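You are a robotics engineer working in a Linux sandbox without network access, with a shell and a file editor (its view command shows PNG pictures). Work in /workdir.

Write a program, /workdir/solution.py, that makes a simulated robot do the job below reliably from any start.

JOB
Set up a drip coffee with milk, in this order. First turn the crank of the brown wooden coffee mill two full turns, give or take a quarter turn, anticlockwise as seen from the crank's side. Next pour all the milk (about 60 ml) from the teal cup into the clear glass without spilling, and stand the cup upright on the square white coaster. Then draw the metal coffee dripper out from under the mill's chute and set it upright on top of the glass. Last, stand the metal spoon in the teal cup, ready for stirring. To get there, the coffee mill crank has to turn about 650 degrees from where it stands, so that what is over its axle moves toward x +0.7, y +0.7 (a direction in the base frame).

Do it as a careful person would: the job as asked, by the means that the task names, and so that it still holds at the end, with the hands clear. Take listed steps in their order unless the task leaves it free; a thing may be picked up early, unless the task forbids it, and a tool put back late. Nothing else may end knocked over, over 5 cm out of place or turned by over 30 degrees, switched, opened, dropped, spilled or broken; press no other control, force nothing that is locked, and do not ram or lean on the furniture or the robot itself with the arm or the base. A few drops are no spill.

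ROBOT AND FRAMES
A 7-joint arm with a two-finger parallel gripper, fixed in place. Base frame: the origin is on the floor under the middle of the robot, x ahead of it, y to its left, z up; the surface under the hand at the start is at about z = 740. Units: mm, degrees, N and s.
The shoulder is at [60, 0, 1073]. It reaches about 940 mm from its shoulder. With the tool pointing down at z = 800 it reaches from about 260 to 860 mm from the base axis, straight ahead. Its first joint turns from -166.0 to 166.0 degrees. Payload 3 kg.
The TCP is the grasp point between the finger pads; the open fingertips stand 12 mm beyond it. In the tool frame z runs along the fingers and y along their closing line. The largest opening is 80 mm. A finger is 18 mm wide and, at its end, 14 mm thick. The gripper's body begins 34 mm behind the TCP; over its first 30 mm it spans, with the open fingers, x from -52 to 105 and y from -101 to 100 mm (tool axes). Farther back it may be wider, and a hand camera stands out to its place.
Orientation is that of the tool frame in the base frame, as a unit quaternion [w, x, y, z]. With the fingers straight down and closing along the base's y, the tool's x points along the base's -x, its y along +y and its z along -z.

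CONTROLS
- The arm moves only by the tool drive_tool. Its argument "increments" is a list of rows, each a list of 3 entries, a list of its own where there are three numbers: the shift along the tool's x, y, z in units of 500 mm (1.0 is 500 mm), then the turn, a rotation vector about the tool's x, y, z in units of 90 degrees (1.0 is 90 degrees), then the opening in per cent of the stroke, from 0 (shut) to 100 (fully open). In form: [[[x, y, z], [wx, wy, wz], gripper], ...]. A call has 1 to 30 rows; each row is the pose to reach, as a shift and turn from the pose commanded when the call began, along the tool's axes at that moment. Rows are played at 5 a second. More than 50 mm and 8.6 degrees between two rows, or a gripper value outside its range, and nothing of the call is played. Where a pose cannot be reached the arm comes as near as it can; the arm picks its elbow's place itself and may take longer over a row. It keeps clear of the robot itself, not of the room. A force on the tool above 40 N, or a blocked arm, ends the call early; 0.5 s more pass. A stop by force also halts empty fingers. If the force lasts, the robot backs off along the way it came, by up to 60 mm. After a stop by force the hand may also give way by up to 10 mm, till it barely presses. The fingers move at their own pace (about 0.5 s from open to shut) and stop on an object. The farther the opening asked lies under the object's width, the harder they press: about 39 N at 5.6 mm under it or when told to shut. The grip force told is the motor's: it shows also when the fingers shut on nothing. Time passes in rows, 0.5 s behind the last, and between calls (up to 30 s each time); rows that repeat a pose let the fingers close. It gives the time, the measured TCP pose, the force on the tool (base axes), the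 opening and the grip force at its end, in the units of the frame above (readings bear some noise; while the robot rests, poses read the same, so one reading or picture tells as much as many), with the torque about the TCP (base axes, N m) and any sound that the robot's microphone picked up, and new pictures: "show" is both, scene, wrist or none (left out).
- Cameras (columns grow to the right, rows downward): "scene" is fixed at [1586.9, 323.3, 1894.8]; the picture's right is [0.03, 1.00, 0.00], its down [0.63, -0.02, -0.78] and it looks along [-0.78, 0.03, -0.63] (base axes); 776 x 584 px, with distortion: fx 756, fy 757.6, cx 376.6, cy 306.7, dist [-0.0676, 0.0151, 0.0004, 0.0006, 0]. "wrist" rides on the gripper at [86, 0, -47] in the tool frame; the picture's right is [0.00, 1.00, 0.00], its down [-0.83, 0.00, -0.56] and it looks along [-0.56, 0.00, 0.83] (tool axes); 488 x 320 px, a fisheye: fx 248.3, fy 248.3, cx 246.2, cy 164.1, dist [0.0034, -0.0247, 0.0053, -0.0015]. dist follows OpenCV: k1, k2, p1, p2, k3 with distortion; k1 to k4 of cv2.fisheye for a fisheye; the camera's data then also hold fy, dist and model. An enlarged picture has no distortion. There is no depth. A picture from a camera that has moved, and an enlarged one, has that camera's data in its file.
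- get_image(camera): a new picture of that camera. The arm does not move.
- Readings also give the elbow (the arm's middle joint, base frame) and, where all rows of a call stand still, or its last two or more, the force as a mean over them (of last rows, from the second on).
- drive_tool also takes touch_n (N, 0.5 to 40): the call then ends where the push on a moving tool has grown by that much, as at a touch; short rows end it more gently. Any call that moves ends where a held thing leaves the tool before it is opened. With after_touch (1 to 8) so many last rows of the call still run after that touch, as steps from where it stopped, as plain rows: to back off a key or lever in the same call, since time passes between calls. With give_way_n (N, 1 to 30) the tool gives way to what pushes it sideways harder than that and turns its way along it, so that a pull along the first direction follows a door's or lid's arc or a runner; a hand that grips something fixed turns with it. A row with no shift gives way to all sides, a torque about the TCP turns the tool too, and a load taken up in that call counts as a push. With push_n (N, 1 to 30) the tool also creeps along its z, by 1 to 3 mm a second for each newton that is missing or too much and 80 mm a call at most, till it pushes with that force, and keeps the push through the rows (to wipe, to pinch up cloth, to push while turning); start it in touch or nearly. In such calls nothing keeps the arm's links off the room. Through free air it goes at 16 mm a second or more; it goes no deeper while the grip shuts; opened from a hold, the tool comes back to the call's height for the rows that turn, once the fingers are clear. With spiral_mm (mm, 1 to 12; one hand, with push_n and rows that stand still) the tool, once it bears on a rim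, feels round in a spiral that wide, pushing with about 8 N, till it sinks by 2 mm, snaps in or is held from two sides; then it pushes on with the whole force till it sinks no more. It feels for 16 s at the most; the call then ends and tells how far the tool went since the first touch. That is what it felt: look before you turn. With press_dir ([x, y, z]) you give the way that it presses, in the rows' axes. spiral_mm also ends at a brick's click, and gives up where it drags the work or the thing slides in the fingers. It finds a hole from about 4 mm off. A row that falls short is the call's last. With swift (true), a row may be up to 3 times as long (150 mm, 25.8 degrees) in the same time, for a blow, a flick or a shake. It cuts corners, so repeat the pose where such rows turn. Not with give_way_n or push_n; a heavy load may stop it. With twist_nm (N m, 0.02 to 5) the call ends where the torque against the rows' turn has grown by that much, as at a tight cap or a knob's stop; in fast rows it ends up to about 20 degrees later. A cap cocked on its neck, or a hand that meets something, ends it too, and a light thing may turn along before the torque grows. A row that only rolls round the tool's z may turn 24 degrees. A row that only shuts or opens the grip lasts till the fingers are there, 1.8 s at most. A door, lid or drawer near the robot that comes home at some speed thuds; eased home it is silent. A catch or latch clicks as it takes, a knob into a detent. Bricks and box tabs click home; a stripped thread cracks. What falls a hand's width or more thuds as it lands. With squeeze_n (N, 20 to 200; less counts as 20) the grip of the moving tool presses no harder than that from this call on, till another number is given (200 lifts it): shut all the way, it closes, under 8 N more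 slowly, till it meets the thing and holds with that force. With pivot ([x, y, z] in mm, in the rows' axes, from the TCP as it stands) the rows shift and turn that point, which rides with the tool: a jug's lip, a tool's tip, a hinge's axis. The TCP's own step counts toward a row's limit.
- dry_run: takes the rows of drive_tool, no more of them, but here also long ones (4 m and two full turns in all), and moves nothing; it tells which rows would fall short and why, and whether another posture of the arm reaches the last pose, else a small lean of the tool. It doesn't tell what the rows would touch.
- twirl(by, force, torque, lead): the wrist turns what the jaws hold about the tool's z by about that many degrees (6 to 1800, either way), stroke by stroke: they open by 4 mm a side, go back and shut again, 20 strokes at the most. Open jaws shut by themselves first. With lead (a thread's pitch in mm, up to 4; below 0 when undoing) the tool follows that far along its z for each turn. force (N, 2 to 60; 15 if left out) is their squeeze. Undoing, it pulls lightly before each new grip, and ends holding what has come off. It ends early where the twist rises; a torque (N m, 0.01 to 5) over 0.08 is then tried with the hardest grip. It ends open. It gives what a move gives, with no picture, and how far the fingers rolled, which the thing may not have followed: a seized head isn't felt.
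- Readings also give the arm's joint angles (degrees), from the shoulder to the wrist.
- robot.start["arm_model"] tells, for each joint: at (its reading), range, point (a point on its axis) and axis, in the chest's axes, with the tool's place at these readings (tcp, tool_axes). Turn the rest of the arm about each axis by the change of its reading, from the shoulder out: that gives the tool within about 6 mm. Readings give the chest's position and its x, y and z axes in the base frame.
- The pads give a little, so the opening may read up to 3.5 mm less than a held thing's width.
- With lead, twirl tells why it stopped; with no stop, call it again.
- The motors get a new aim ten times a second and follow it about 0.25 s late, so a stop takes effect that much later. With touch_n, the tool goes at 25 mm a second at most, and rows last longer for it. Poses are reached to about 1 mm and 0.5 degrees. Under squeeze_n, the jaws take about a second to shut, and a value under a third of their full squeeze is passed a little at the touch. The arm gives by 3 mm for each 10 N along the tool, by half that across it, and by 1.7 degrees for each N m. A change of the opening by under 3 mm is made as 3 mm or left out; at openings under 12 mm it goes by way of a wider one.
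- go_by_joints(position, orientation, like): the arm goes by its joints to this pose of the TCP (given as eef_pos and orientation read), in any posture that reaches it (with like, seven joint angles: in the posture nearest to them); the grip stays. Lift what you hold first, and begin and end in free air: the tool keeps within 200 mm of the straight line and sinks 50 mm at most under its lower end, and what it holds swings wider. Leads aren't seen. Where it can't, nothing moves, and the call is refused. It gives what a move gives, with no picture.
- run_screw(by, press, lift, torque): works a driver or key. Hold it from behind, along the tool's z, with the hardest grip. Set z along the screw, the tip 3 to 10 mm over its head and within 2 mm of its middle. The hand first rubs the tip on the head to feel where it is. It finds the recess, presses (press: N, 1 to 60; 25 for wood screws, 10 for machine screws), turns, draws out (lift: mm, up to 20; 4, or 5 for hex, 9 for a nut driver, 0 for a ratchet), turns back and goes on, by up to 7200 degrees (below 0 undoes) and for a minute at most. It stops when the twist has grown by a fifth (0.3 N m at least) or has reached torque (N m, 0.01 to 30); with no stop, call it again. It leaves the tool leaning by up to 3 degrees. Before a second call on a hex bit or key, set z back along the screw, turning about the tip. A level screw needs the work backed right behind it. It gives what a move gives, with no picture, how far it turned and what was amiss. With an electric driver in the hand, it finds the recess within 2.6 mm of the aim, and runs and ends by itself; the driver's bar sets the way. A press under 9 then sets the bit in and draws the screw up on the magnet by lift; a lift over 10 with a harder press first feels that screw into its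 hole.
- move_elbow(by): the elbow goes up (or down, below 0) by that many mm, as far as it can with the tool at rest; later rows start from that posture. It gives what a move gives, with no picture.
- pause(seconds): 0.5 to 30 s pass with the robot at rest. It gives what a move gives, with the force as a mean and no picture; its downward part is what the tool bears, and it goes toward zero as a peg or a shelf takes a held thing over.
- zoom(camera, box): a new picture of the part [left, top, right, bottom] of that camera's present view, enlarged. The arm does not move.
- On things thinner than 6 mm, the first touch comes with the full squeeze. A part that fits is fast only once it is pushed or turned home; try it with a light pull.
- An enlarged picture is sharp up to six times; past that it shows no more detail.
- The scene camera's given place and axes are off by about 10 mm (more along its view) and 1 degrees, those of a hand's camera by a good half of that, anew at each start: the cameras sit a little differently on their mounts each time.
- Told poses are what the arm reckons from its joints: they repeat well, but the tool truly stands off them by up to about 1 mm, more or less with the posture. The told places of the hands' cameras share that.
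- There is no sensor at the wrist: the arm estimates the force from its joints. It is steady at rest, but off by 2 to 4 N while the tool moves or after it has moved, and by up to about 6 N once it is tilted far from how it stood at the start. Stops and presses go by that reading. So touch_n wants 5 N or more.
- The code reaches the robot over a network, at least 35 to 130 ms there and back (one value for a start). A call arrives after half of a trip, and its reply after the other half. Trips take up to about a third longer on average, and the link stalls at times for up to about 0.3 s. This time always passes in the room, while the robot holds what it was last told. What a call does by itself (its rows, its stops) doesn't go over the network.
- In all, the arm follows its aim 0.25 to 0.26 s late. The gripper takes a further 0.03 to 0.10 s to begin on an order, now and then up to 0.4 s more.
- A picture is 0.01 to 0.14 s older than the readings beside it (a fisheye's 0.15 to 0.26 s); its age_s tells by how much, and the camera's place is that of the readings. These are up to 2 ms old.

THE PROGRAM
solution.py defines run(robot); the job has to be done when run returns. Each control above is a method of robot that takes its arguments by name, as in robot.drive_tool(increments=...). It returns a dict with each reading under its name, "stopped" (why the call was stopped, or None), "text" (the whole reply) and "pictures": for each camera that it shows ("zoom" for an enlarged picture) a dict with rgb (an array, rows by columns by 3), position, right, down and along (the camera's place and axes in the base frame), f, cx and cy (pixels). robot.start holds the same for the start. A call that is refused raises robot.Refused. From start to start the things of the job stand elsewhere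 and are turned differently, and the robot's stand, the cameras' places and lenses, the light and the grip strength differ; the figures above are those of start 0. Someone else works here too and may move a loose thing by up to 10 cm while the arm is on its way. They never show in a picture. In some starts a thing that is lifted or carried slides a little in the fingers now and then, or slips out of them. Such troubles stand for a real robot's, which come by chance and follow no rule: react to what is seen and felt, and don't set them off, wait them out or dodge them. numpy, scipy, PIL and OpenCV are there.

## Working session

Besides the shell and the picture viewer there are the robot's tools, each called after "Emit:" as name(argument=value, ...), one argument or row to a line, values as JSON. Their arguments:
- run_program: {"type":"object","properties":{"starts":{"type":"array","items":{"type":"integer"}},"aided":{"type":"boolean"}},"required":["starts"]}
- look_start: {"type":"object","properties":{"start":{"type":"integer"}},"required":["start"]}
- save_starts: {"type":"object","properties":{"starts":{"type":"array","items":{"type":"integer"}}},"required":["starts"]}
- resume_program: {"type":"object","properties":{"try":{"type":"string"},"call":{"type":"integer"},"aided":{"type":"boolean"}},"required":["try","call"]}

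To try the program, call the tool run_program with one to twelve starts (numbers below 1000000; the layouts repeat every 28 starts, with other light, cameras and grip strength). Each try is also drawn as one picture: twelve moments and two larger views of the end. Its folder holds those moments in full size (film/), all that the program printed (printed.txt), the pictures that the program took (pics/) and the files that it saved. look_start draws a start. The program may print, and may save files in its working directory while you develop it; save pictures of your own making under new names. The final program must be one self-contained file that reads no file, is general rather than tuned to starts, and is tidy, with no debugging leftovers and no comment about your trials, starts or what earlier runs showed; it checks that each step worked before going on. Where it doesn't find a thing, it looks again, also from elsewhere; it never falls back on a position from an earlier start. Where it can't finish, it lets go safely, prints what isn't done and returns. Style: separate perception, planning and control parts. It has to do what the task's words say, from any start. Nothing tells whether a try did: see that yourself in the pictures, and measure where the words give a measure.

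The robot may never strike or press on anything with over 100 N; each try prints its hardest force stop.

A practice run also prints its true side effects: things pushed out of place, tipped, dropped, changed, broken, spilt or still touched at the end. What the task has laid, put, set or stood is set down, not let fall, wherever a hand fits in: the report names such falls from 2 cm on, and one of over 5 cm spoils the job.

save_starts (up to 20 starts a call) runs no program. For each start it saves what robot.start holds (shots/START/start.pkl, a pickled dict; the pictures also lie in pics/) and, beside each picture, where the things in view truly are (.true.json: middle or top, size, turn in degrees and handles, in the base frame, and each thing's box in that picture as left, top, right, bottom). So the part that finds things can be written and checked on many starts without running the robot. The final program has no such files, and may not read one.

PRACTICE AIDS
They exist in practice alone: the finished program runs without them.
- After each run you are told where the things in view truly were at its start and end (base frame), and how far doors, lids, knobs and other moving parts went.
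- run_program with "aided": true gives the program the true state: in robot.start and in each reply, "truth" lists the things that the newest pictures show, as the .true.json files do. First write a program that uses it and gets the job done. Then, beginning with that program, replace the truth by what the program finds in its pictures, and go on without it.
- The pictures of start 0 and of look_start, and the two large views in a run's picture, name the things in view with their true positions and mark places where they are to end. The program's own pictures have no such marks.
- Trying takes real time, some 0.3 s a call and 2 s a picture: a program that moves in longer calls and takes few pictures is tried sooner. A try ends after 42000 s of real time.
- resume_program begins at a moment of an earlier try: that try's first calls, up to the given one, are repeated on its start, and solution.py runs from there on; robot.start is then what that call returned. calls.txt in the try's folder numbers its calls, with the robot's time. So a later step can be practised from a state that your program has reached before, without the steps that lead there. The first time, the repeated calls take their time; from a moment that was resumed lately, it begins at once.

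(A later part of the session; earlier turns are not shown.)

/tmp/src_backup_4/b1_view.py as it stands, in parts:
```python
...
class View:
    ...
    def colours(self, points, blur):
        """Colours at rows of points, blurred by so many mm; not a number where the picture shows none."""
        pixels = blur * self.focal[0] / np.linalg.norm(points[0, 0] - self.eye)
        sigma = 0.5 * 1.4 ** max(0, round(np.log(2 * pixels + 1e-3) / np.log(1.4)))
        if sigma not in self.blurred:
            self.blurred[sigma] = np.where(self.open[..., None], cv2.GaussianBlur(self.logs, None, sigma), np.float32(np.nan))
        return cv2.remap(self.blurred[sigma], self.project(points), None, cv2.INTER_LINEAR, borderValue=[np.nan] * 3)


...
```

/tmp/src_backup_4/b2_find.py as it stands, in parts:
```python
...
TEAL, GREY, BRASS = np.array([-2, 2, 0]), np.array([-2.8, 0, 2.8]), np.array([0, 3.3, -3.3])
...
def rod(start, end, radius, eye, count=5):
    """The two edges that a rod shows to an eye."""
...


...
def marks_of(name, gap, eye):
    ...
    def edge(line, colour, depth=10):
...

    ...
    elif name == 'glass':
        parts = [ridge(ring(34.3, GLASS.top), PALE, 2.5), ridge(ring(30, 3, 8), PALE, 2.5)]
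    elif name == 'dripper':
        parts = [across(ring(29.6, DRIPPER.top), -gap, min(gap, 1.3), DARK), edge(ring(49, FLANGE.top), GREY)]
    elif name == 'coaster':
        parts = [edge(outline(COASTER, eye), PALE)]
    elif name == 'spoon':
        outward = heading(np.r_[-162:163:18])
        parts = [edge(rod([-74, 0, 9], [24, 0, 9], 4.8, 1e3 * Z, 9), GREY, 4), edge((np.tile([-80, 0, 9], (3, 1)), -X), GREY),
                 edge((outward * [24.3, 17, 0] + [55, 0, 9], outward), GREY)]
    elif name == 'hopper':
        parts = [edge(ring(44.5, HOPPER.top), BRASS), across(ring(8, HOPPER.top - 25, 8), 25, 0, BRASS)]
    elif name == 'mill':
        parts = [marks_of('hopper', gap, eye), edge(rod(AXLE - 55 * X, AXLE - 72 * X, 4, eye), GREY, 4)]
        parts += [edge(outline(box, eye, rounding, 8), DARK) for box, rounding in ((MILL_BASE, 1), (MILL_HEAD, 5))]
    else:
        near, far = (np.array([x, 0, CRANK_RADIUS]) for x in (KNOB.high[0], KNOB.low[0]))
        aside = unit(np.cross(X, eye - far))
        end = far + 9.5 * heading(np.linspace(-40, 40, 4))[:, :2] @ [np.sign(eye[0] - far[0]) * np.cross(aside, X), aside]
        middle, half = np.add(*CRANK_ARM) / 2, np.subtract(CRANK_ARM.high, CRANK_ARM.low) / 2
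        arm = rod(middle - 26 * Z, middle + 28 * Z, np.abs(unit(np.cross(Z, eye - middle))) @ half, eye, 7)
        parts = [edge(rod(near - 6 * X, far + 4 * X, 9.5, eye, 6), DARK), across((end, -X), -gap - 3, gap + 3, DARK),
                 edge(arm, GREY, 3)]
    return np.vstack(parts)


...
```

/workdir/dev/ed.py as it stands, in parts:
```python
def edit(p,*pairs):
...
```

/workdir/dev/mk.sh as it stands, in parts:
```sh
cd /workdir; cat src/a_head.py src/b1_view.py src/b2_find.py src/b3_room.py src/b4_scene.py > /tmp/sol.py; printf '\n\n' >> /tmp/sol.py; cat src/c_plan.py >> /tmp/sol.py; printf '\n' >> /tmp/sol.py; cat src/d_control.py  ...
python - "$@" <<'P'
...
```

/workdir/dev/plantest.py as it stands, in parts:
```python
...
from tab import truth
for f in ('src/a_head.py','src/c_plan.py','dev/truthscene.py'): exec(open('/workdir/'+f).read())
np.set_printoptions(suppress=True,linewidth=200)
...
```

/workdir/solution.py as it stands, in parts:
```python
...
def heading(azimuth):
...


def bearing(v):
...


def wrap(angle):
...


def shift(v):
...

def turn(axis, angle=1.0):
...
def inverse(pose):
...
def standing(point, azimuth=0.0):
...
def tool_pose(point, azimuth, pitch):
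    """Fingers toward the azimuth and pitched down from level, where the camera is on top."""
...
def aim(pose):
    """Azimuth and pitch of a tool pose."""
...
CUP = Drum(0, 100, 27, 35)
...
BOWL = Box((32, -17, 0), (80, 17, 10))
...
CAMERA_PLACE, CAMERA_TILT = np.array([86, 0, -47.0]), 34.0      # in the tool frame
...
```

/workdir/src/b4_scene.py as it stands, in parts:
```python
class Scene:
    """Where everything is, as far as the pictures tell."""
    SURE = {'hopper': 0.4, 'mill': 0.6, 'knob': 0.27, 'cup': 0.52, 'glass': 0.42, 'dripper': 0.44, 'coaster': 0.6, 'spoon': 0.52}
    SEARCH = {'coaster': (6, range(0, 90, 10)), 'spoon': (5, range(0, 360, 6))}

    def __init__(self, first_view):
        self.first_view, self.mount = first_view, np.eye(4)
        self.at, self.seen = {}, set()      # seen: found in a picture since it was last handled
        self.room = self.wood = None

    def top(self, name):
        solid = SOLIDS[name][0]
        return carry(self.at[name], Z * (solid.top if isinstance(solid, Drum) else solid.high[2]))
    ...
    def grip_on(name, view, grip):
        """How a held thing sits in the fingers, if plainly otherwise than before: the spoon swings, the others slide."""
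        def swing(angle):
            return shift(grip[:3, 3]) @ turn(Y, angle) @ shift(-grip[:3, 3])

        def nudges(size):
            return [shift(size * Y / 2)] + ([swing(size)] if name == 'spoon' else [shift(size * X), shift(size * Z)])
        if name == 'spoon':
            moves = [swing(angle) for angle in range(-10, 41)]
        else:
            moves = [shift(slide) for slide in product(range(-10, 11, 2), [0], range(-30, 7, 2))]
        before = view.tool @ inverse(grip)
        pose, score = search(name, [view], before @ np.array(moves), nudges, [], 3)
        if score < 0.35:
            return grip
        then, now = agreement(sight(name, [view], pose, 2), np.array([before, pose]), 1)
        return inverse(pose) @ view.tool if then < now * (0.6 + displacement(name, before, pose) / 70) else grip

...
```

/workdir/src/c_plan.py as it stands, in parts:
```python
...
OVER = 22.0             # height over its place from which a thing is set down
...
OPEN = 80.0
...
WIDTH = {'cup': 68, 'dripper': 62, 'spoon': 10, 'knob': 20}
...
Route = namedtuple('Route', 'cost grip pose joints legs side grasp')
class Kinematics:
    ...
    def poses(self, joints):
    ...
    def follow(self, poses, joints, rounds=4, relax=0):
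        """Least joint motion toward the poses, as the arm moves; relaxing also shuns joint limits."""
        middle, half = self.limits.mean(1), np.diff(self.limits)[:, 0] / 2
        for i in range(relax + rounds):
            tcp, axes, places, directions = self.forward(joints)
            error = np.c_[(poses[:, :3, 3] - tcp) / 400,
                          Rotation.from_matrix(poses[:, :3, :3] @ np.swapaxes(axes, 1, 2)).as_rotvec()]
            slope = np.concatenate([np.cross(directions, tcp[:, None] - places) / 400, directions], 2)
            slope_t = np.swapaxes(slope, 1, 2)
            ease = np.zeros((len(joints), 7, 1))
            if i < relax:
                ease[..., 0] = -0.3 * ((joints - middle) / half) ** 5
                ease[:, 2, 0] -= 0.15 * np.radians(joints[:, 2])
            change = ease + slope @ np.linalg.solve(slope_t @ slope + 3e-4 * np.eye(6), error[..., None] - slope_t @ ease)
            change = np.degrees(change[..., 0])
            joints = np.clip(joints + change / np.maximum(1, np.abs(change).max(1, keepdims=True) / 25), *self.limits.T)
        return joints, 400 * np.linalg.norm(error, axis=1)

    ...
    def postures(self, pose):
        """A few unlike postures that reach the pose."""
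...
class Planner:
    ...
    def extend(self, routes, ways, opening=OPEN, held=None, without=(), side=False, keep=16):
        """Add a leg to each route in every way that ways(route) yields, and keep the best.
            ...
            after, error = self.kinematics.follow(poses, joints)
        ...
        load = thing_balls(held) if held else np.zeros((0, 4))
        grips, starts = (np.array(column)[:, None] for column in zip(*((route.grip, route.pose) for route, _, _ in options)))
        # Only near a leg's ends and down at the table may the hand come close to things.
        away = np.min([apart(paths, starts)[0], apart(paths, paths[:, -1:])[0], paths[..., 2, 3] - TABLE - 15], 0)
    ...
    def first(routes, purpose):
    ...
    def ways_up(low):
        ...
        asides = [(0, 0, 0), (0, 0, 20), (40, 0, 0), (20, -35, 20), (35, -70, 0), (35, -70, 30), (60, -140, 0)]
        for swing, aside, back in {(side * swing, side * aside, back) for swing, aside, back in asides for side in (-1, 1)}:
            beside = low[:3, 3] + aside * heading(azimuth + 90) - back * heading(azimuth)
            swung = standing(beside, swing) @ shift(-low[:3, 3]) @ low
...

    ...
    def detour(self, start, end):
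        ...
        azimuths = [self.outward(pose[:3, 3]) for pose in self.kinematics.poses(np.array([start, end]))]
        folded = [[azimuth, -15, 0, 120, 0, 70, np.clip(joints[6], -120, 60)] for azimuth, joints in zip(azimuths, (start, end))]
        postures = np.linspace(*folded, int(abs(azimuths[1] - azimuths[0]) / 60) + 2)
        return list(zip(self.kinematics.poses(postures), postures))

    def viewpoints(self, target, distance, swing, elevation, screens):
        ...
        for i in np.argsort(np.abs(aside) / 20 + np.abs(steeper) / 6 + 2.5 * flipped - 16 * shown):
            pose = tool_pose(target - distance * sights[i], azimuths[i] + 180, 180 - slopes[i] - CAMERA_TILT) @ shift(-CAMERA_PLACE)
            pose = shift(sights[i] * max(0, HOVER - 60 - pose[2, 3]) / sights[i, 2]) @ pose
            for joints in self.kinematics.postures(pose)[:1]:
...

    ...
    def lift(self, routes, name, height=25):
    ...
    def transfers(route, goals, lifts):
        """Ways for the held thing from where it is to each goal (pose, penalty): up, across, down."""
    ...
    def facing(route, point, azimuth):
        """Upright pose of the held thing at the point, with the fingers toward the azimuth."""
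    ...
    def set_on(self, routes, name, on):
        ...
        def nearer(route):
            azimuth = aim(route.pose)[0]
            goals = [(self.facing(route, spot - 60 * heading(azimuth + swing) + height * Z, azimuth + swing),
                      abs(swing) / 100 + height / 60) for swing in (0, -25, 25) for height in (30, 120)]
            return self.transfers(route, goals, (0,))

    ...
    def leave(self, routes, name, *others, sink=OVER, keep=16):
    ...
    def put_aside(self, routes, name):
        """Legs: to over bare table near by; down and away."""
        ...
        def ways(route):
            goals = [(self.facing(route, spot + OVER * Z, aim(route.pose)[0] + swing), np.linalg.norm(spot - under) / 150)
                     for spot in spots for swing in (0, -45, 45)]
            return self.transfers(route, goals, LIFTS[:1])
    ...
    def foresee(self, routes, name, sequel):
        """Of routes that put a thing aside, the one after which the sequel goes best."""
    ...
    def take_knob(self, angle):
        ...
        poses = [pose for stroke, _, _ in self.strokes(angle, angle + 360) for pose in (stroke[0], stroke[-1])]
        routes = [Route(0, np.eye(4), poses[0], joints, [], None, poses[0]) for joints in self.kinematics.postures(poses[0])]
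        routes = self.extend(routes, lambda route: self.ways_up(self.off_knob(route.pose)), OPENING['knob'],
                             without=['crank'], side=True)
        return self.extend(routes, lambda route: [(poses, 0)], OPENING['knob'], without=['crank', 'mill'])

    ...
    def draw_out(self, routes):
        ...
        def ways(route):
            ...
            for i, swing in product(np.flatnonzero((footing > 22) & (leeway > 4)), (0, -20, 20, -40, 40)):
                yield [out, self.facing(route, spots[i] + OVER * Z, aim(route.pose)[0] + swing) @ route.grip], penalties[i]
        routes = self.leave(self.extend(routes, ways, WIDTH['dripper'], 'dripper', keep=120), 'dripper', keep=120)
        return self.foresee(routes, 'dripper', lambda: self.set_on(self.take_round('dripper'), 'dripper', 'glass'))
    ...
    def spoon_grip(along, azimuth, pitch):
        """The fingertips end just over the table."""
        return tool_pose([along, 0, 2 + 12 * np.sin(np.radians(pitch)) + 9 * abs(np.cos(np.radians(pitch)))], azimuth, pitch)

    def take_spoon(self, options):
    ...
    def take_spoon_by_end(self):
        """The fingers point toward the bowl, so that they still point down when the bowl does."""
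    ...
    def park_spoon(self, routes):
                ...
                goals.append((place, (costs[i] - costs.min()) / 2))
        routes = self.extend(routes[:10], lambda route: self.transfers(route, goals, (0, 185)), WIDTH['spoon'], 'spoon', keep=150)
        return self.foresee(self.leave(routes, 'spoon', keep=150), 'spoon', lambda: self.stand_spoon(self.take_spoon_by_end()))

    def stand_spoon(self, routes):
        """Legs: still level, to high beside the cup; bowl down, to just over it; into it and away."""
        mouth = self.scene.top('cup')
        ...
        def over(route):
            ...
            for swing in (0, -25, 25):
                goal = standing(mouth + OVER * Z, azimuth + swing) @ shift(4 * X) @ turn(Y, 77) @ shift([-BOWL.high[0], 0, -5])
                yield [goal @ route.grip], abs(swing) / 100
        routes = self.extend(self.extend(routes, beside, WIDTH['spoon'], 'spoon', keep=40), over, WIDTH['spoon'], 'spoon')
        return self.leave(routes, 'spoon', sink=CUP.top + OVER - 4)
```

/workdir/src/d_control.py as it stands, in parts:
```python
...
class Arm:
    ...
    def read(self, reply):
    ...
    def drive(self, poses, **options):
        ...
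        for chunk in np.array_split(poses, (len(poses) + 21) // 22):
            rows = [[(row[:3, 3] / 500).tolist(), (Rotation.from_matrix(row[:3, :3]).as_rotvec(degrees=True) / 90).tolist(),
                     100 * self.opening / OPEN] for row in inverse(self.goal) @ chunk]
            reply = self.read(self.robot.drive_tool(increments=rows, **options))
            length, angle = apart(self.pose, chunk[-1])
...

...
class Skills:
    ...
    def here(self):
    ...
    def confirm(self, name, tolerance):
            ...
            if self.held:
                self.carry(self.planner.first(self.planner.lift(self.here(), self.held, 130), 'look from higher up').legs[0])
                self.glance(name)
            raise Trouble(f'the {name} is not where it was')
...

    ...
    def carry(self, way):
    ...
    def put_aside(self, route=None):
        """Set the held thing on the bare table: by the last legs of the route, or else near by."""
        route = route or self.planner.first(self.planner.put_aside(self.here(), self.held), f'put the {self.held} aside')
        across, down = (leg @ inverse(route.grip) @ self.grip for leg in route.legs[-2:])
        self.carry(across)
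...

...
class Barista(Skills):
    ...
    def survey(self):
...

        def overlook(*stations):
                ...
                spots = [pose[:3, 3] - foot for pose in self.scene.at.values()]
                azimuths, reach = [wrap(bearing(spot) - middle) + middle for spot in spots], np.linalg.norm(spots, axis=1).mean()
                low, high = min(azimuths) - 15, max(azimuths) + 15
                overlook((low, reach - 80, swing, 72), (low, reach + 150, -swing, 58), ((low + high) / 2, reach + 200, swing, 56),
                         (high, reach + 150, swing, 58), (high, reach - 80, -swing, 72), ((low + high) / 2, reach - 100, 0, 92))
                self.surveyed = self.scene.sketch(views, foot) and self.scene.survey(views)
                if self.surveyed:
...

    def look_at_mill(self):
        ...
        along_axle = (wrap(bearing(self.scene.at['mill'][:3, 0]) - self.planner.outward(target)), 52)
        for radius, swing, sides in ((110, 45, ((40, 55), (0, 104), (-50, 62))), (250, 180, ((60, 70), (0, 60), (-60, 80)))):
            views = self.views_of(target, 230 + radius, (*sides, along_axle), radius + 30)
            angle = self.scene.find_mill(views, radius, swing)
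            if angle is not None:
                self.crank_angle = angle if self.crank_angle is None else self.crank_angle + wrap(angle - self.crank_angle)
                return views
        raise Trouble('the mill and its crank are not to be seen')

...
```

```bash
cd /workdir && python - <<'E'
exec(open('dev/ed.py').read())
edit('src/b1_view.py',("""            self.blurred[sigma] = np.where(self.open[..., None], cv2.GaussianBlur(self.logs, None, sigma), np.float32(np.nan))
""","""            self.blurred[sigma] = cv2.GaussianBlur(self.logs, None, sigma)
            self.blurred[sigma][self.open == 0] = np.nan
"""))
edit('src/b2_find.py',("""        parts = [edge(rod([-74, 0, 9], [24, 0, 9], 4.8, 1e3 * Z, 9), GREY, 4), edge((np.tile([-80, 0, 9], (3, 1)), -X), GREY),
""","""        parts = [edge(rod([-74, 0, 9], [24, 0, 9], 4.8, 1e3 * Z, 9), GREY, 4),
                 edge((np.tile([-80, 0, 9], (3, 1)), -X), GREY),
"""),
("""        end = far + 9.5 * heading(np.linspace(-40, 40, 4))[:, :2] @ [np.sign(eye[0] - far[0]) * np.cross(aside, X), aside]
""","""        bulge = np.sign(eye[0] - far[0]) * np.cross(aside, X)
        end = far + 9.5 * heading(np.linspace(-40, 40, 4))[:, :2] @ [bulge, aside]
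"""))
edit('src/b4_scene.py',("""    SURE = {'hopper': 0.4, 'mill': 0.6, 'knob': 0.27, 'cup': 0.52, 'glass': 0.42, 'dripper': 0.44, 'coaster': 0.6, 'spoon': 0.52}
""","""    SURE = {'hopper': 0.4, 'mill': 0.6, 'knob': 0.27, 'cup': 0.52, 'glass': 0.42, 'dripper': 0.44, 'coaster': 0.6,
            'spoon': 0.52}      # the agreement from which a thing counts as seen
"""),
("""How a held thing sits in the fingers, if plainly otherwise than before: the spoon swings, the others slide.""","""How a held thing sits in the fingers, if plainly otherwise than before: a spoon swings, others slide."""))
edit('src/c_plan.py',("""            change = ease + slope @ np.linalg.solve(slope_t @ slope + 3e-4 * np.eye(6), error[..., None] - slope_t @ ease)
            change = np.degrees(change[..., 0])
""","""            pull = np.linalg.solve(slope_t @ slope + 3e-4 * np.eye(6), error[..., None] - slope_t @ ease)
            change = np.degrees(ease + slope @ pull)[..., 0]
"""),
("""        grips, starts = (np.array(column)[:, None] for column in zip(*((route.grip, route.pose) for route, _, _ in options)))
""","""        grips = np.array([[route.grip] for route, _, _ in options])
        starts = np.array([[route.pose] for route, _, _ in options])
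"""),
("""        for swing, aside, back in {(side * swing, side * aside, back) for swing, aside, back in asides for side in (-1, 1)}:
""","""        for swing, aside, back in asides + [(-swing, -aside, back) for swing, aside, back in asides if swing]:
"""),
("""        folded = [[azimuth, -15, 0, 120, 0, 70, np.clip(joints[6], -120, 60)] for azimuth, joints in zip(azimuths, (start, end))]
""","""        folded = [[azimuth, -15, 0, 120, 0, 70, np.clip(joints[6], -120, 60)]
                  for azimuth, joints in zip(azimuths, (start, end))]
"""),
("""            pose = tool_pose(target - distance * sights[i], azimuths[i] + 180, 180 - slopes[i] - CAMERA_TILT) @ shift(-CAMERA_PLACE)
""","""            eye = target - distance * sights[i]
            pose = tool_pose(eye, azimuths[i] + 180, 180 - slopes[i] - CAMERA_TILT) @ shift(-CAMERA_PLACE)
"""),
("""            goals = [(self.facing(route, spot + OVER * Z, aim(route.pose)[0] + swing), np.linalg.norm(spot - under) / 150)
""","""            azimuth = aim(route.pose)[0]
            goals = [(self.facing(route, spot + OVER * Z, azimuth + swing), np.linalg.norm(spot - under) / 150)
"""),
("""        routes = [Route(0, np.eye(4), poses[0], joints, [], None, poses[0]) for joints in self.kinematics.postures(poses[0])]
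""","""        routes = [Route(0, np.eye(4), poses[0], joints, [], None, poses[0])
                  for joints in self.kinematics.postures(poses[0])]
"""),
("""                yield [out, self.facing(route, spots[i] + OVER * Z, aim(route.pose)[0] + swing) @ route.grip], penalties[i]
""","""                goal = self.facing(route, spots[i] + OVER * Z, aim(route.pose)[0] + swing)
                yield [out, goal @ route.grip], penalties[i]
"""),
("""        return tool_pose([along, 0, 2 + 12 * np.sin(np.radians(pitch)) + 9 * abs(np.cos(np.radians(pitch)))], azimuth, pitch)
""","""        height = 2 + 12 * np.sin(np.radians(pitch)) + 9 * abs(np.cos(np.radians(pitch)))
        return tool_pose([along, 0, height], azimuth, pitch)
"""),
("""        routes = self.extend(routes[:10], lambda route: self.transfers(route, goals, (0, 185)), WIDTH['spoon'], 'spoon', keep=150)
        return self.foresee(self.leave(routes, 'spoon', keep=150), 'spoon', lambda: self.stand_spoon(self.take_spoon_by_end()))
""","""        routes = self.extend(routes[:10], lambda route: self.transfers(route, goals, (0, 185)),
                             WIDTH['spoon'], 'spoon', keep=150)
        routes = self.leave(routes, 'spoon', keep=150)
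        return self.foresee(routes, 'spoon', lambda: self.stand_spoon(self.take_spoon_by_end()))
"""),
("""                goal = standing(mouth + OVER * Z, azimuth + swing) @ shift(4 * X) @ turn(Y, 77) @ shift([-BOWL.high[0], 0, -5])
                yield [goal @ route.grip], abs(swing) / 100
        routes = self.extend(self.extend(routes, beside, WIDTH['spoon'], 'spoon', keep=40), over, WIDTH['spoon'], 'spoon')
        return self.leave(routes, 'spoon', sink=CUP.top + OVER - 4)
""","""                tip = standing(mouth + OVER * Z, azimuth + swing) @ shift(4 * X) @ turn(Y, 77)
                yield [tip @ shift([-BOWL.high[0], 0, -5]) @ route.grip], abs(swing) / 100
        routes = self.extend(routes, beside, WIDTH['spoon'], 'spoon', keep=40)
        return self.leave(self.extend(routes, over, WIDTH['spoon'], 'spoon'), 'spoon', sink=CUP.top + OVER - 4)
"""))
edit('src/d_control.py',("""            rows = [[(row[:3, 3] / 500).tolist(), (Rotation.from_matrix(row[:3, :3]).as_rotvec(degrees=True) / 90).tolist(),
                     100 * self.opening / OPEN] for row in inverse(self.goal) @ chunk]
""","""            steps = inverse(self.goal) @ chunk
            shifts, turns = steps[:, :3, 3] / 500, Rotation.from_matrix(steps[:, :3, :3]).as_rotvec(degrees=True) / 90
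            rows = [[*row, 100 * self.opening / OPEN] for row in zip(shifts.tolist(), turns.tolist())]
"""),
("""                self.carry(self.planner.first(self.planner.lift(self.here(), self.held, 130), 'look from higher up').legs[0])
""","""                routes = self.planner.lift(self.here(), self.held, 130)
                self.carry(self.planner.first(routes, 'look from higher up').legs[0])
"""),
("""        route = route or self.planner.first(self.planner.put_aside(self.here(), self.held), f'put the {self.held} aside')
""","""        if route is None:
            route = self.planner.first(self.planner.put_aside(self.here(), self.held), f'put the {self.held} aside')
"""),
("""                azimuths, reach = [wrap(bearing(spot) - middle) + middle for spot in spots], np.linalg.norm(spots, axis=1).mean()
                low, high = min(azimuths) - 15, max(azimuths) + 15
                overlook((low, reach - 80, swing, 72), (low, reach + 150, -swing, 58), ((low + high) / 2, reach + 200, swing, 56),
                         (high, reach + 150, swing, 58), (high, reach - 80, -swing, 72), ((low + high) / 2, reach - 100, 0, 92))
""","""                azimuths = [wrap(bearing(spot) - middle) + middle for spot in spots]
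                low, mid, high = np.linspace(min(azimuths) - 15, max(azimuths) + 15, 3)
                reach = np.linalg.norm(spots, axis=1).mean()
                overlook((low, reach - 80, swing, 72), (low, reach + 150, -swing, 58), (mid, reach + 200, swing, 56),
                         (high, reach + 150, swing, 58), (high, reach - 80, -swing, 72), (mid, reach - 100, 0, 92))
"""),
("""        for radius, swing, sides in ((110, 45, ((40, 55), (0, 104), (-50, 62))), (250, 180, ((60, 70), (0, 60), (-60, 80)))):
""","""        for radius, swing, sides in ((110, 45, ((40, 55), (0, 104), (-50, 62))),
                                     (250, 180, ((60, 70), (0, 60), (-60, 80)))):
"""),
("""                self.crank_angle = angle if self.crank_angle is None else self.crank_angle + wrap(angle - self.crank_angle)
""","""                expected = angle if self.crank_angle is None else self.crank_angle
                self.crank_angle = expected + wrap(angle - expected)
"""))
E
sh dev/mk.sh && awk 'length>120' solution.py; (OMP_NUM_THREADS=1 python dev/plantest.py kcds $(seq 0 13) > /tmp/a.txt 2>&1 &); OMP_NUM_THREADS=1 timeout 575 python dev/plantest.py kcds $(seq 14 27) > /tmp/b.txt 2>&1; cat /tmp/a.txt /tmp/b.txt
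```

```text
1738 lines
14 k70 17.5(0s) cup 5.3(4s) coast 2.7(0s) aside 3.0(0s) draw 13.8(20s) drip 4.0(4s) spoon 2.5(2s)
15 k70 17.3(0s) cup 5.8(4s) coast 2.7(0s) aside 3.4(0s) draw 13.3(5s) drip 4.0(4s)  spoon FAIL  park 12.0(5s) spoon2 5.5(1s)
16 k70 19.6(0s) cup 6.4(4s) coast 2.6(0s) aside 2.1(0s) draw 11.9(4s) drip 4.0(2s)  spoon FAIL  park 11.6(5s) spoon2 4.2(1s)
17 k70 16.8(0s) cup 5.3(4s) coast 3.2(0s) aside 2.6(0s) draw 10.5(4s) drip 3.8(2s) spoon 6.3(1s)
18 k70 18.8(0s) cup 6.0(3s) coast 2.5(0s) aside 2.0(0s) draw 15.6(6s) drip 4.5(3s) spoon 30.3(1s) park 10.4(6s) spoon2 3.7(1s)
19 k70 17.4(0s) cup 6.9(3s) coast 2.5(0s) aside 2.2(0s) draw 15.2(14s) drip 4.3(2s) spoon 11.0(1s)
20 k70 18.0(0s) cup 14.8(3s) coast 20.0(0s) aside 2.7(0s) draw 14.4(7s) drip 3.9(2s) spoon 4.1(1s)
21 k70 17.7(0s) cup 5.3(3s) coast 2.7(0s) aside 3.2(0s) draw 11.8(4s) drip 3.8(2s) spoon 2.4(1s)
22 k70 18.0(0s) cup 5.4(4s) coast 2.7(0s) aside 2.4(0s) draw 13.8(9s) drip 5.5(2s)  spoon FAIL  park 33.8(4s) spoon2 9.2(1s)
23 k70 17.2(0s) cup 6.2(3s) coast 3.0(0s) aside 2.0(0s) draw 12.4(4s) drip 3.8(3s) spoon 2.6(2s)
24 k70 17.7(0s) cup 11.0(2s) coast 2.6(0s) aside 2.4(0s) draw 13.0(4s) drip 3.9(3s) spoon 5.1(2s)
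25 k70 17.7(0s) cup 5.1(4s) coast 2.4(0s) aside 2.3(0s) draw 11.3(6s) drip 4.3(3s) spoon 4.4(1s)
26 k70 17.0(0s) cup 5.4(4s) coast 2.5(0s) aside 3.8(0s) draw 13.4(4s) drip 4.2(3s)  spoon FAIL  park 26.3(7s) spoon2 11.1(1s)
27 k70 17.7(0s) cup 6.0(3s) coast 2.6(0s) aside 2.5(0s) draw 17.5(8s) drip 4.9(2s)  spoon FAIL  park 16.7(9s) spoon2 7.4(1s)
```

```bash
cd /workdir; cat /tmp/a.txt; pgrep -fa plantest; ls; wc -l solution.py src/*; ls runs 2>/dev/null | tail -5
```

```text
0 k70 17.0(0s) cup 5.7(4s) coast 2.6(0s) aside 2.3(0s) draw 12.4(11s) drip 4.7(3s) spoon 5.8(1s)
1 k70 18.1(0s) cup 9.8(3s) coast 2.5(0s) aside 2.0(0s) draw 20.1(15s) drip 6.4(2s) spoon 9.4(2s)
2 k70 17.3(0s) cup 5.6(3s) coast 2.6(0s) aside 2.9(0s) draw 11.0(4s) drip 3.7(2s) spoon 2.8(2s)
3 k70 19.3(0s) cup 5.1(4s) coast 3.2(0s) aside 3.1(0s) draw 13.0(8s) drip 3.9(3s) spoon 2.6(2s)
4 k70 22.7(0s) cup 11.4(6s) coast 4.1(0s) aside 3.6(0s) draw 34.1(13s) drip 10.1(2s) spoon 9.2(1s)
5 k70 18.0(0s) cup 5.8(4s) coast 2.7(0s) aside 2.5(0s) draw 15.8(10s) drip 5.7(3s)  spoon FAIL  park 12.3(7s) spoon2 5.5(1s)
6 k70 17.0(0s) cup 5.3(3s) coast 2.6(0s) aside 3.1(0s) draw 11.8(9s) drip 4.5(3s) spoon 6.5(2s)
7 k70 16.7(0s) cup 10.1(3s) coast 2.5(0s) aside 2.0(0s) draw 17.6(20s) drip 6.0(3s) spoon 7.2(1s)
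8 k70 18.0(0s) cup 5.3(3s) coast 2.5(0s) aside 2.4(0s) draw 13.1(6s) drip 3.8(3s) spoon 2.9(2s)
9 k70 16.7(0s) cup 5.9(3s) coast 2.8(0s) aside 2.9(0s) draw 12.0(4s) drip 3.8(2s) spoon 2.3(1s)
10 k70 17.4(0s) cup 9.1(4s) coast 2.5(0s) aside 2.0(0s) draw 15.7(6s) drip 5.9(2s) spoon 17.9(1s) park 10.8(8s) spoon2 3.8(1s)
11 k70 17.2(0s) cup 5.0(3s) coast 2.8(0s) aside 3.0(0s) draw 12.6(6s) drip 3.8(2s) spoon 2.3(1s)
12 k70 17.5(0s) cup 7.4(6s) coast 2.4(0s) aside 2.3(0s) draw 14.1(6s) drip 5.7(2s) spoon 43.1(1s) park 11.0(4s) spoon2 4.7(1s)
13 k70 18.0(0s) cup 5.7(5s) coast 2.5(0s) aside 2.9(0s) draw 12.8(7s) drip 3.8(3s) spoon 2.5(1s)
dev
pics
runs
shots
solution.py
src
start0
tab.py
  1738 solution.py
   214 src/a_head.py
   102 src/b1_view.py
   143 src/b2_find.py
   129 src/b3_room.py
   183 src/b4_scene.py
   507 src/c_plan.py
   454 src/d_control.py
  3470 total
023_start26
023_start27
023_start4
023_start48
023_start50
```

```bash
cd /workdir; cat src/a_head.py src/b1_view.py
```

```text
"""Set up a drip coffee: grind, pour the milk, set the dripper on the glass, stand the spoon in the cup.

The parts are: geometry and shapes, perception, planning, control.  Units are mm and degrees,
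and a pose is a 4 x 4 matrix in the base frame.
"""
from collections import namedtuple
from contextlib import suppress
from itertools import combinations, islice, product, zip_longest

import cv2
import numpy as np
from scipy import ndimage
from scipy.optimize import least_squares
from scipy.spatial.transform import Rotation


class Trouble(Exception):
    """A step went otherwise than planned."""


class NoWay(Trouble):
    """No clear way was found."""


# ======================================================================================
# Geometry and shapes
# ======================================================================================

X, Y, Z = np.eye(3)


def unit(v):
    return v / np.maximum(np.linalg.norm(v, axis=-1, keepdims=True), 1e-9)


def heading(azimuth):
    a = np.radians(azimuth)
    return np.stack([np.cos(a), np.sin(a), np.zeros_like(a)], -1)


def bearing(v):
    return np.degrees(np.arctan2(v[1], v[0]))


def wrap(angle):
    return (angle + 180) % 360 - 180


def shift(v):
    pose = np.eye(4)
    pose[:3, 3] = v
    return pose


def turn(axis, angle=1.0):
    pose = np.eye(4)
    pose[:3, :3] = Rotation.from_rotvec(np.radians(angle) * np.asarray(axis, float)).as_matrix()
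    return pose


def inverse(pose):
    return np.linalg.inv(pose)


def carry(pose, points):
    """Points given in a pose's own frame, in the outer frame."""
    return points @ np.swapaxes(pose[..., :3, :3], -1, -2) + (pose[..., None, :3, 3] if pose.ndim > 2 else pose[:3, 3])


def standing(point, azimuth=0.0):
    return shift(point) @ turn(Z, azimuth)


def tool_pose(point, azimuth, pitch):
    """Fingers toward the azimuth and pitched down from level, where the camera is on top."""
    level = np.array([[0, 0, 1, 0], [0, -1, 0, 0], [1, 0, 0, 0], [0, 0, 0, 1.0]])
    return standing(point, azimuth) @ turn(Y, pitch) @ level


def aim(pose):
    """Azimuth and pitch of a tool pose."""
    return bearing(np.cross(Z, pose[:3, 1])), np.degrees(np.arctan2(-pose[2, 2], pose[2, 0]))


def apart(a, b):
    """Distance and angle between poses."""
    trace = np.einsum('...ij,...ij', a[..., :3, :3], b[..., :3, :3])
    return (np.linalg.norm(a[..., :3, 3] - b[..., :3, 3], axis=-1),
            np.degrees(np.arccos(np.clip((trace - 1) / 2, -1, 1))))


def resample(ways, step, step_angle):
    """Straight steps along ways (n ways of k poses each), without their first poses."""
    steps = []
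    for a, b in zip(np.swapaxes(ways, 0, 1)[:-1], np.swapaxes(ways, 0, 1)[1:]):
        length, angle = apart(a, b)
        count = int(np.ceil(max(length.max() / step, angle.max() / step_angle, 0.5)))
        spin = Rotation.from_matrix(np.swapaxes(a[:, :3, :3], 1, 2) @ b[:, :3, :3]).as_rotvec()
        for share in np.arange(1, count + 1) / count:
            poses = a + (b - a) * share
            poses[:, :3, :3] = a[:, :3, :3] @ Rotation.from_rotvec(spin * share).as_matrix()
            steps.append(poses)
    return np.stack(steps, 1)


def disc(middle, radius, step):
    line = np.arange(-(radius // step), radius // step + 1.0) * step
    spots = np.stack(np.meshgrid(line, line, [0]), -1).reshape(-1, 3)
    return spots[np.linalg.norm(spots, axis=1) <= radius] + middle


def upright(spots, azimuths):
    """Poses at each spot, turned each way."""
    poses = np.tile(np.float32([turn(Z, azimuth) for azimuth in azimuths]), (len(spots), 1, 1))
    poses[:, :3, 3] = np.repeat(spots, len(azimuths), 0)
    return poses


# A thing's own frame has its origin under its middle, on what it stands on.  The mill's x runs
# along the axle, away from the crank, and its y toward its back; the spoon's x toward its bowl.
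TABLE = 740.0
Box = namedtuple('Box', 'low high')
Drum = namedtuple('Drum', 'bottom top bottom_radius top_radius')

CUP = Drum(0, 100, 27, 35)
GLASS = Drum(0, 95, 31, 36)
DRIPPER = Drum(0, 60, 31, 32)
FLANGE = Drum(0, 3, 50, 50)
COASTER = Box((-45, -45, 0), (45, 45, 4))
HANDLE = Box((-80, -5, 0), (32, 5, 10))
BOWL = Box((32, -17, 0), (80, 17, 10))
MILL_BASE = Box((-70, -65, 0), (70, 70, 12))
MILL_BACK = Box((-70, 48, 12), (70, 70, 135))
MILL_HEAD = Box((-50, -45, 125), (50, 45, 165))
HOPPER = Drum(165, 217, 22, 45)
CHUTE = Box((-11, -26, 105), (11, 0, 125))
UNDER_CHUTE = np.array([0, -15, 12.0])

# The crank's frame lies on the axle, with its z along the crank's arm.
AXLE = np.array([0, -5, 142.0])
CRANK_RADIUS = 55.0
CRANK_ARM = Box((-81, -8, -8), (-75, 8, 63))
KNOB = Box((-121, -10, 45), (-81, 10, 65))

SOLIDS = {'mill': [MILL_BASE, MILL_BACK, MILL_HEAD, HOPPER, CHUTE], 'crank': [CRANK_ARM, KNOB],
          'cup': [CUP], 'glass': [GLASS], 'dripper': [DRIPPER, FLANGE], 'coaster': [COASTER],
          'spoon': [HANDLE, BOWL]}

CAMERA_PLACE, CAMERA_TILT = np.array([86, 0, -47.0]), 34.0      # in the tool frame
FINGER_BALLS = 12       # the first of the hand's balls


def crank_pose(mill, angle):
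    """The angle counts from straight up, anticlockwise as seen from the crank's side."""
    return mill @ shift(AXLE) @ turn(X, -angle)


def displacement(name, a, b):
    """How far a thing has moved between two poses; only the spoon's turn counts."""
    points = np.outer([-60, 60] if name == 'spoon' else [0], X)
    return np.linalg.norm(carry(a, points) - carry(b, points), axis=1).max()


def distance_to(solid, points):
    """Signed distance from points, given in the solid's frame, to a box or a drum."""
    if isinstance(solid, Box):
        low, high = np.float32(solid.low), np.float32(solid.high)
        out = [np.maximum(low[i] - points[..., i], points[..., i] - high[i]) for i in range(3)]
    else:
        z = points[..., 2]
        share = np.clip((z - solid.bottom) / (solid.top - solid.bottom), 0, 1)
        radius = solid.bottom_radius + share * (solid.top_radius - solid.bottom_radius)
        out = [np.hypot(points[..., 0], points[..., 1]) - radius, np.maximum(solid.bottom - z, z - solid.top)]
    return np.sqrt(sum(np.maximum(o, 0) ** 2 for o in out)) + np.minimum(np.maximum.reduce(out), 0)


def balls(xs, ys, zs, radius):
    return np.array([(x, y, z, radius) for x in xs for y in ys for z in zs], float)


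def moved(pose, spheres):
    """Balls given in the frame of a pose, or of each of many poses, in the outer frame."""
    centres = carry(pose, spheres[:, :3])
    return np.concatenate([centres, np.broadcast_to(spheres[:, 3:], centres.shape[:-1] + (1,))], -1)


def hand_balls(opening):
    """The hand and wrist as balls (x, y, z, radius) in the tool frame."""
    pad = np.array([-1, 1]) * opening / 2
    out = np.array([-1, 1])
    return np.vstack([
        balls([-5, 5], np.r_[pad + 4 * out, pad + 10 * out], [8], 4), balls([0], pad + 9 * out, [-4], 9),
        balls([0], pad + 14 * out, [-21], 13),
        balls([0], np.linspace(-79, 79, 7), [-58, -80], 22), balls([-12, 12], np.linspace(-93, 93, 9), [-44], 8),
        balls([-48], [-16, 0, 16], [-43, -79], 4), balls([-41], [-9, 9], [-61], 11),
        balls([96], [-12, 12], [-43], 3), balls([109], [-12, 12], [-62], 3), balls([77], [-12, 12], [-57], 3),
        balls([93], [0], [-59], 15), balls([68], [0], [-70], 10), balls([45], [0], [-80], 10),
        balls([0], [0], [-125, -155], 46), balls([0], [-55, 55], [-126], 34), balls([0], [0], [-207, -240], 56)])


def thing_balls(name):
    """A thing that is carried, as balls in its own frame."""
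    if name == 'spoon':
        return np.vstack([balls(np.linspace(-75, 25, 6), [0], [5], 5), balls([45, 67], [-9, 9], [6], 7),
                          balls([75], [0], [6], 5)])
    rings = []
    for drum in SOLIDS[name]:
        for share in (0.03, 0.35, 0.66, 0.97) if drum.top > 10 else (0.5,):
            radius = drum.bottom_radius + share * (drum.top_radius - drum.bottom_radius)
            centres = heading(np.arange(0, 360, 30)) * (radius - 2) + Z * share * drum.top
            rings.append(np.c_[centres, np.full(12, 2)])
    return np.vstack(rings)


# ======================================================================================
# Perception
# ======================================================================================

class View:
    """A picture of the wrist camera, as logarithms of its colours, with the hand blanked out."""

    def __init__(self, picture, tool, opening, mount):
        self.rgb, self.tool = picture['rgb'], tool
        self.lens = np.float32(picture['dist']) if picture.get('model') == 'fisheye' else None
        self.focal = np.float32([picture['f'], picture.get('fy', picture['f'])])
        self.centre = np.float32([picture['cx'], picture['cy']])
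        told = shift(picture['position'])
        told[:3, :3] = Rotation.from_matrix(np.c_[picture['right'], picture['down'], picture['along']]).as_matrix()
        self.in_tool = inverse(tool) @ told
        self.remount(mount)
        self.logs = np.log(np.float32(self.rgb) + 10)
        self.open = np.ones(self.rgb.shape[:2], np.uint8)
        self.blurred = {}
        if self.lens is not None:
            rows, columns = np.indices(self.open.shape)
            self.open[np.hypot(columns - self.centre[0], rows - self.centre[1]) > 1.02 * self.focal[0]] = 0
        for ball in moved(tool, hand_balls(opening)[:FINGER_BALLS]):
            self.blank(ball[None] + [0, 0, 0, 1.5])

    def remount(self, mount):
        """The mount is how the camera truly sits, against where it is told to be, in the tool frame."""
        self.pose = self.tool @ mount @ self.in_tool
        self.eye, self.from_base = self.pose[:3, 3], np.float32(inverse(self.pose))

    def blank(self, spheres):
        """Take no notice of the part of the picture that the balls span."""
        shells = spheres[:, None, :3] + spheres[:, None, 3:] * heading(np.arange(0, 360, 30)) @ self.pose[:3, :3].T
        pixels = self.project(shells).reshape(-1, 2).clip(-2000, 2000)
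        cv2.fillConvexPoly(self.open, cv2.convexHull(np.int32(pixels)), 0)

    def project(self, points):
        local = carry(self.from_base, np.float32(points))
        x, y, z = local[..., 0], local[..., 1], np.maximum(local[..., 2], 1e-3)
        if self.lens is None:
            scale = 1 / z
        else:
            off = np.sqrt(x * x + y * y) + 1e-6
            angle = np.arctan(off / z)
            scale = angle * np.polyval([*self.lens[::-1], np.float32(1)], angle * angle) / off
        return np.stack([x * scale * self.focal[0] + self.centre[0], y * scale * self.focal[1] + self.centre[1]], -1)

    def rays(self, pixels):
        """Directions in the camera's own frame."""
        flat = (np.reshape(pixels, (-1, 2)) - self.centre) / self.focal
        if self.lens is not None:
            flat = cv2.fisheye.undistortPoints(flat[None], np.eye(3), np.float64(self.lens))[0]
        return unit(np.c_[flat, np.ones(len(flat))])

    def colours(self, points, blur):
        """Colours at rows of points, blurred by so many mm; not a number where the picture shows none."""
        pixels = blur * self.focal[0] / np.linalg.norm(points[0, 0] - self.eye)
        sigma = 0.5 * 1.4 ** max(0, round(np.log(2 * pixels + 1e-3) / np.log(1.4)))
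        if sigma not in self.blurred:
            self.blurred[sigma] = cv2.GaussianBlur(self.logs, None, sigma)
            self.blurred[sigma][self.open == 0] = np.nan
        return cv2.remap(self.blurred[sigma], self.project(points), None, cv2.INTER_LINEAR, borderValue=[np.nan] * 3)


def calibrate(views):
    """The camera's mount, from features that several views share: their rays have to meet."""
    sift = cv2.SIFT_create(contrastThreshold=0.02, enable_precise_upscale=True)
    features = []
    for view in views:
        spots, marks = sift.detectAndCompute(cv2.cvtColor(view.rgb, cv2.COLOR_RGB2GRAY), view.open)
        features.append((view.rays([spot.pt for spot in spots]), marks))
    pairs, rays = [], []
    for i, j in combinations(range(len(views)), 2):
        if np.linalg.norm(views[i].eye - views[j].eye) > 20:
            for best, second in cv2.BFMatcher().knnMatch(features[i][1], features[j][1], k=2):
                if best.distance < 0.8 * second.distance:
                    pairs.append((i, j))
                    rays.append((features[i][0][best.queryIdx], features[j][0][best.trainIdx]))
    pairs, rays = np.array(pairs), np.array(rays)

    def mount(error):
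        return shift(CAMERA_PLACE + error[:3]) @ turn(error[3:]) @ shift(-CAMERA_PLACE)

    def misses(error):
        poses = np.array([view.tool @ mount(error) @ view.in_tool for view in views])[pairs]
        sights = np.einsum('nkij,nkj->nki', poses[..., :3, :3], rays)
        planes = np.cross(unit(poses[:, 1, :3, 3] - poses[:, 0, :3, 3])[:, None], sights)
        return 400 * (planes[:, 0] * sights[:, 1]).sum(1) / np.sqrt((planes ** 2).sum((1, 2)))

    # The features of one view share the arm's own small errors, so they count as a few measurements only.
    error, spread = np.zeros(6), np.repeat([7, 0.6], 3)
    likely = np.abs(misses(error)) < 16
    doubt = 0.3 * np.sqrt(likely.sum() / (10 * len(views))) / spread

    def residuals(error, scale):
        miss = misses(error)[likely] / scale
        return np.r_[scale * np.sign(miss) * np.sqrt(np.log1p(miss ** 2)), error * doubt]
    for scale in (3, 1, 0.4):
        error = least_squares(residuals, error, x_scale=spread, args=(scale,)).x
    if (np.abs(misses(error)) < 1).sum() < 60:
        raise Trouble('the pictures share too few features to find how the camera sits')
    return mount(error)
```

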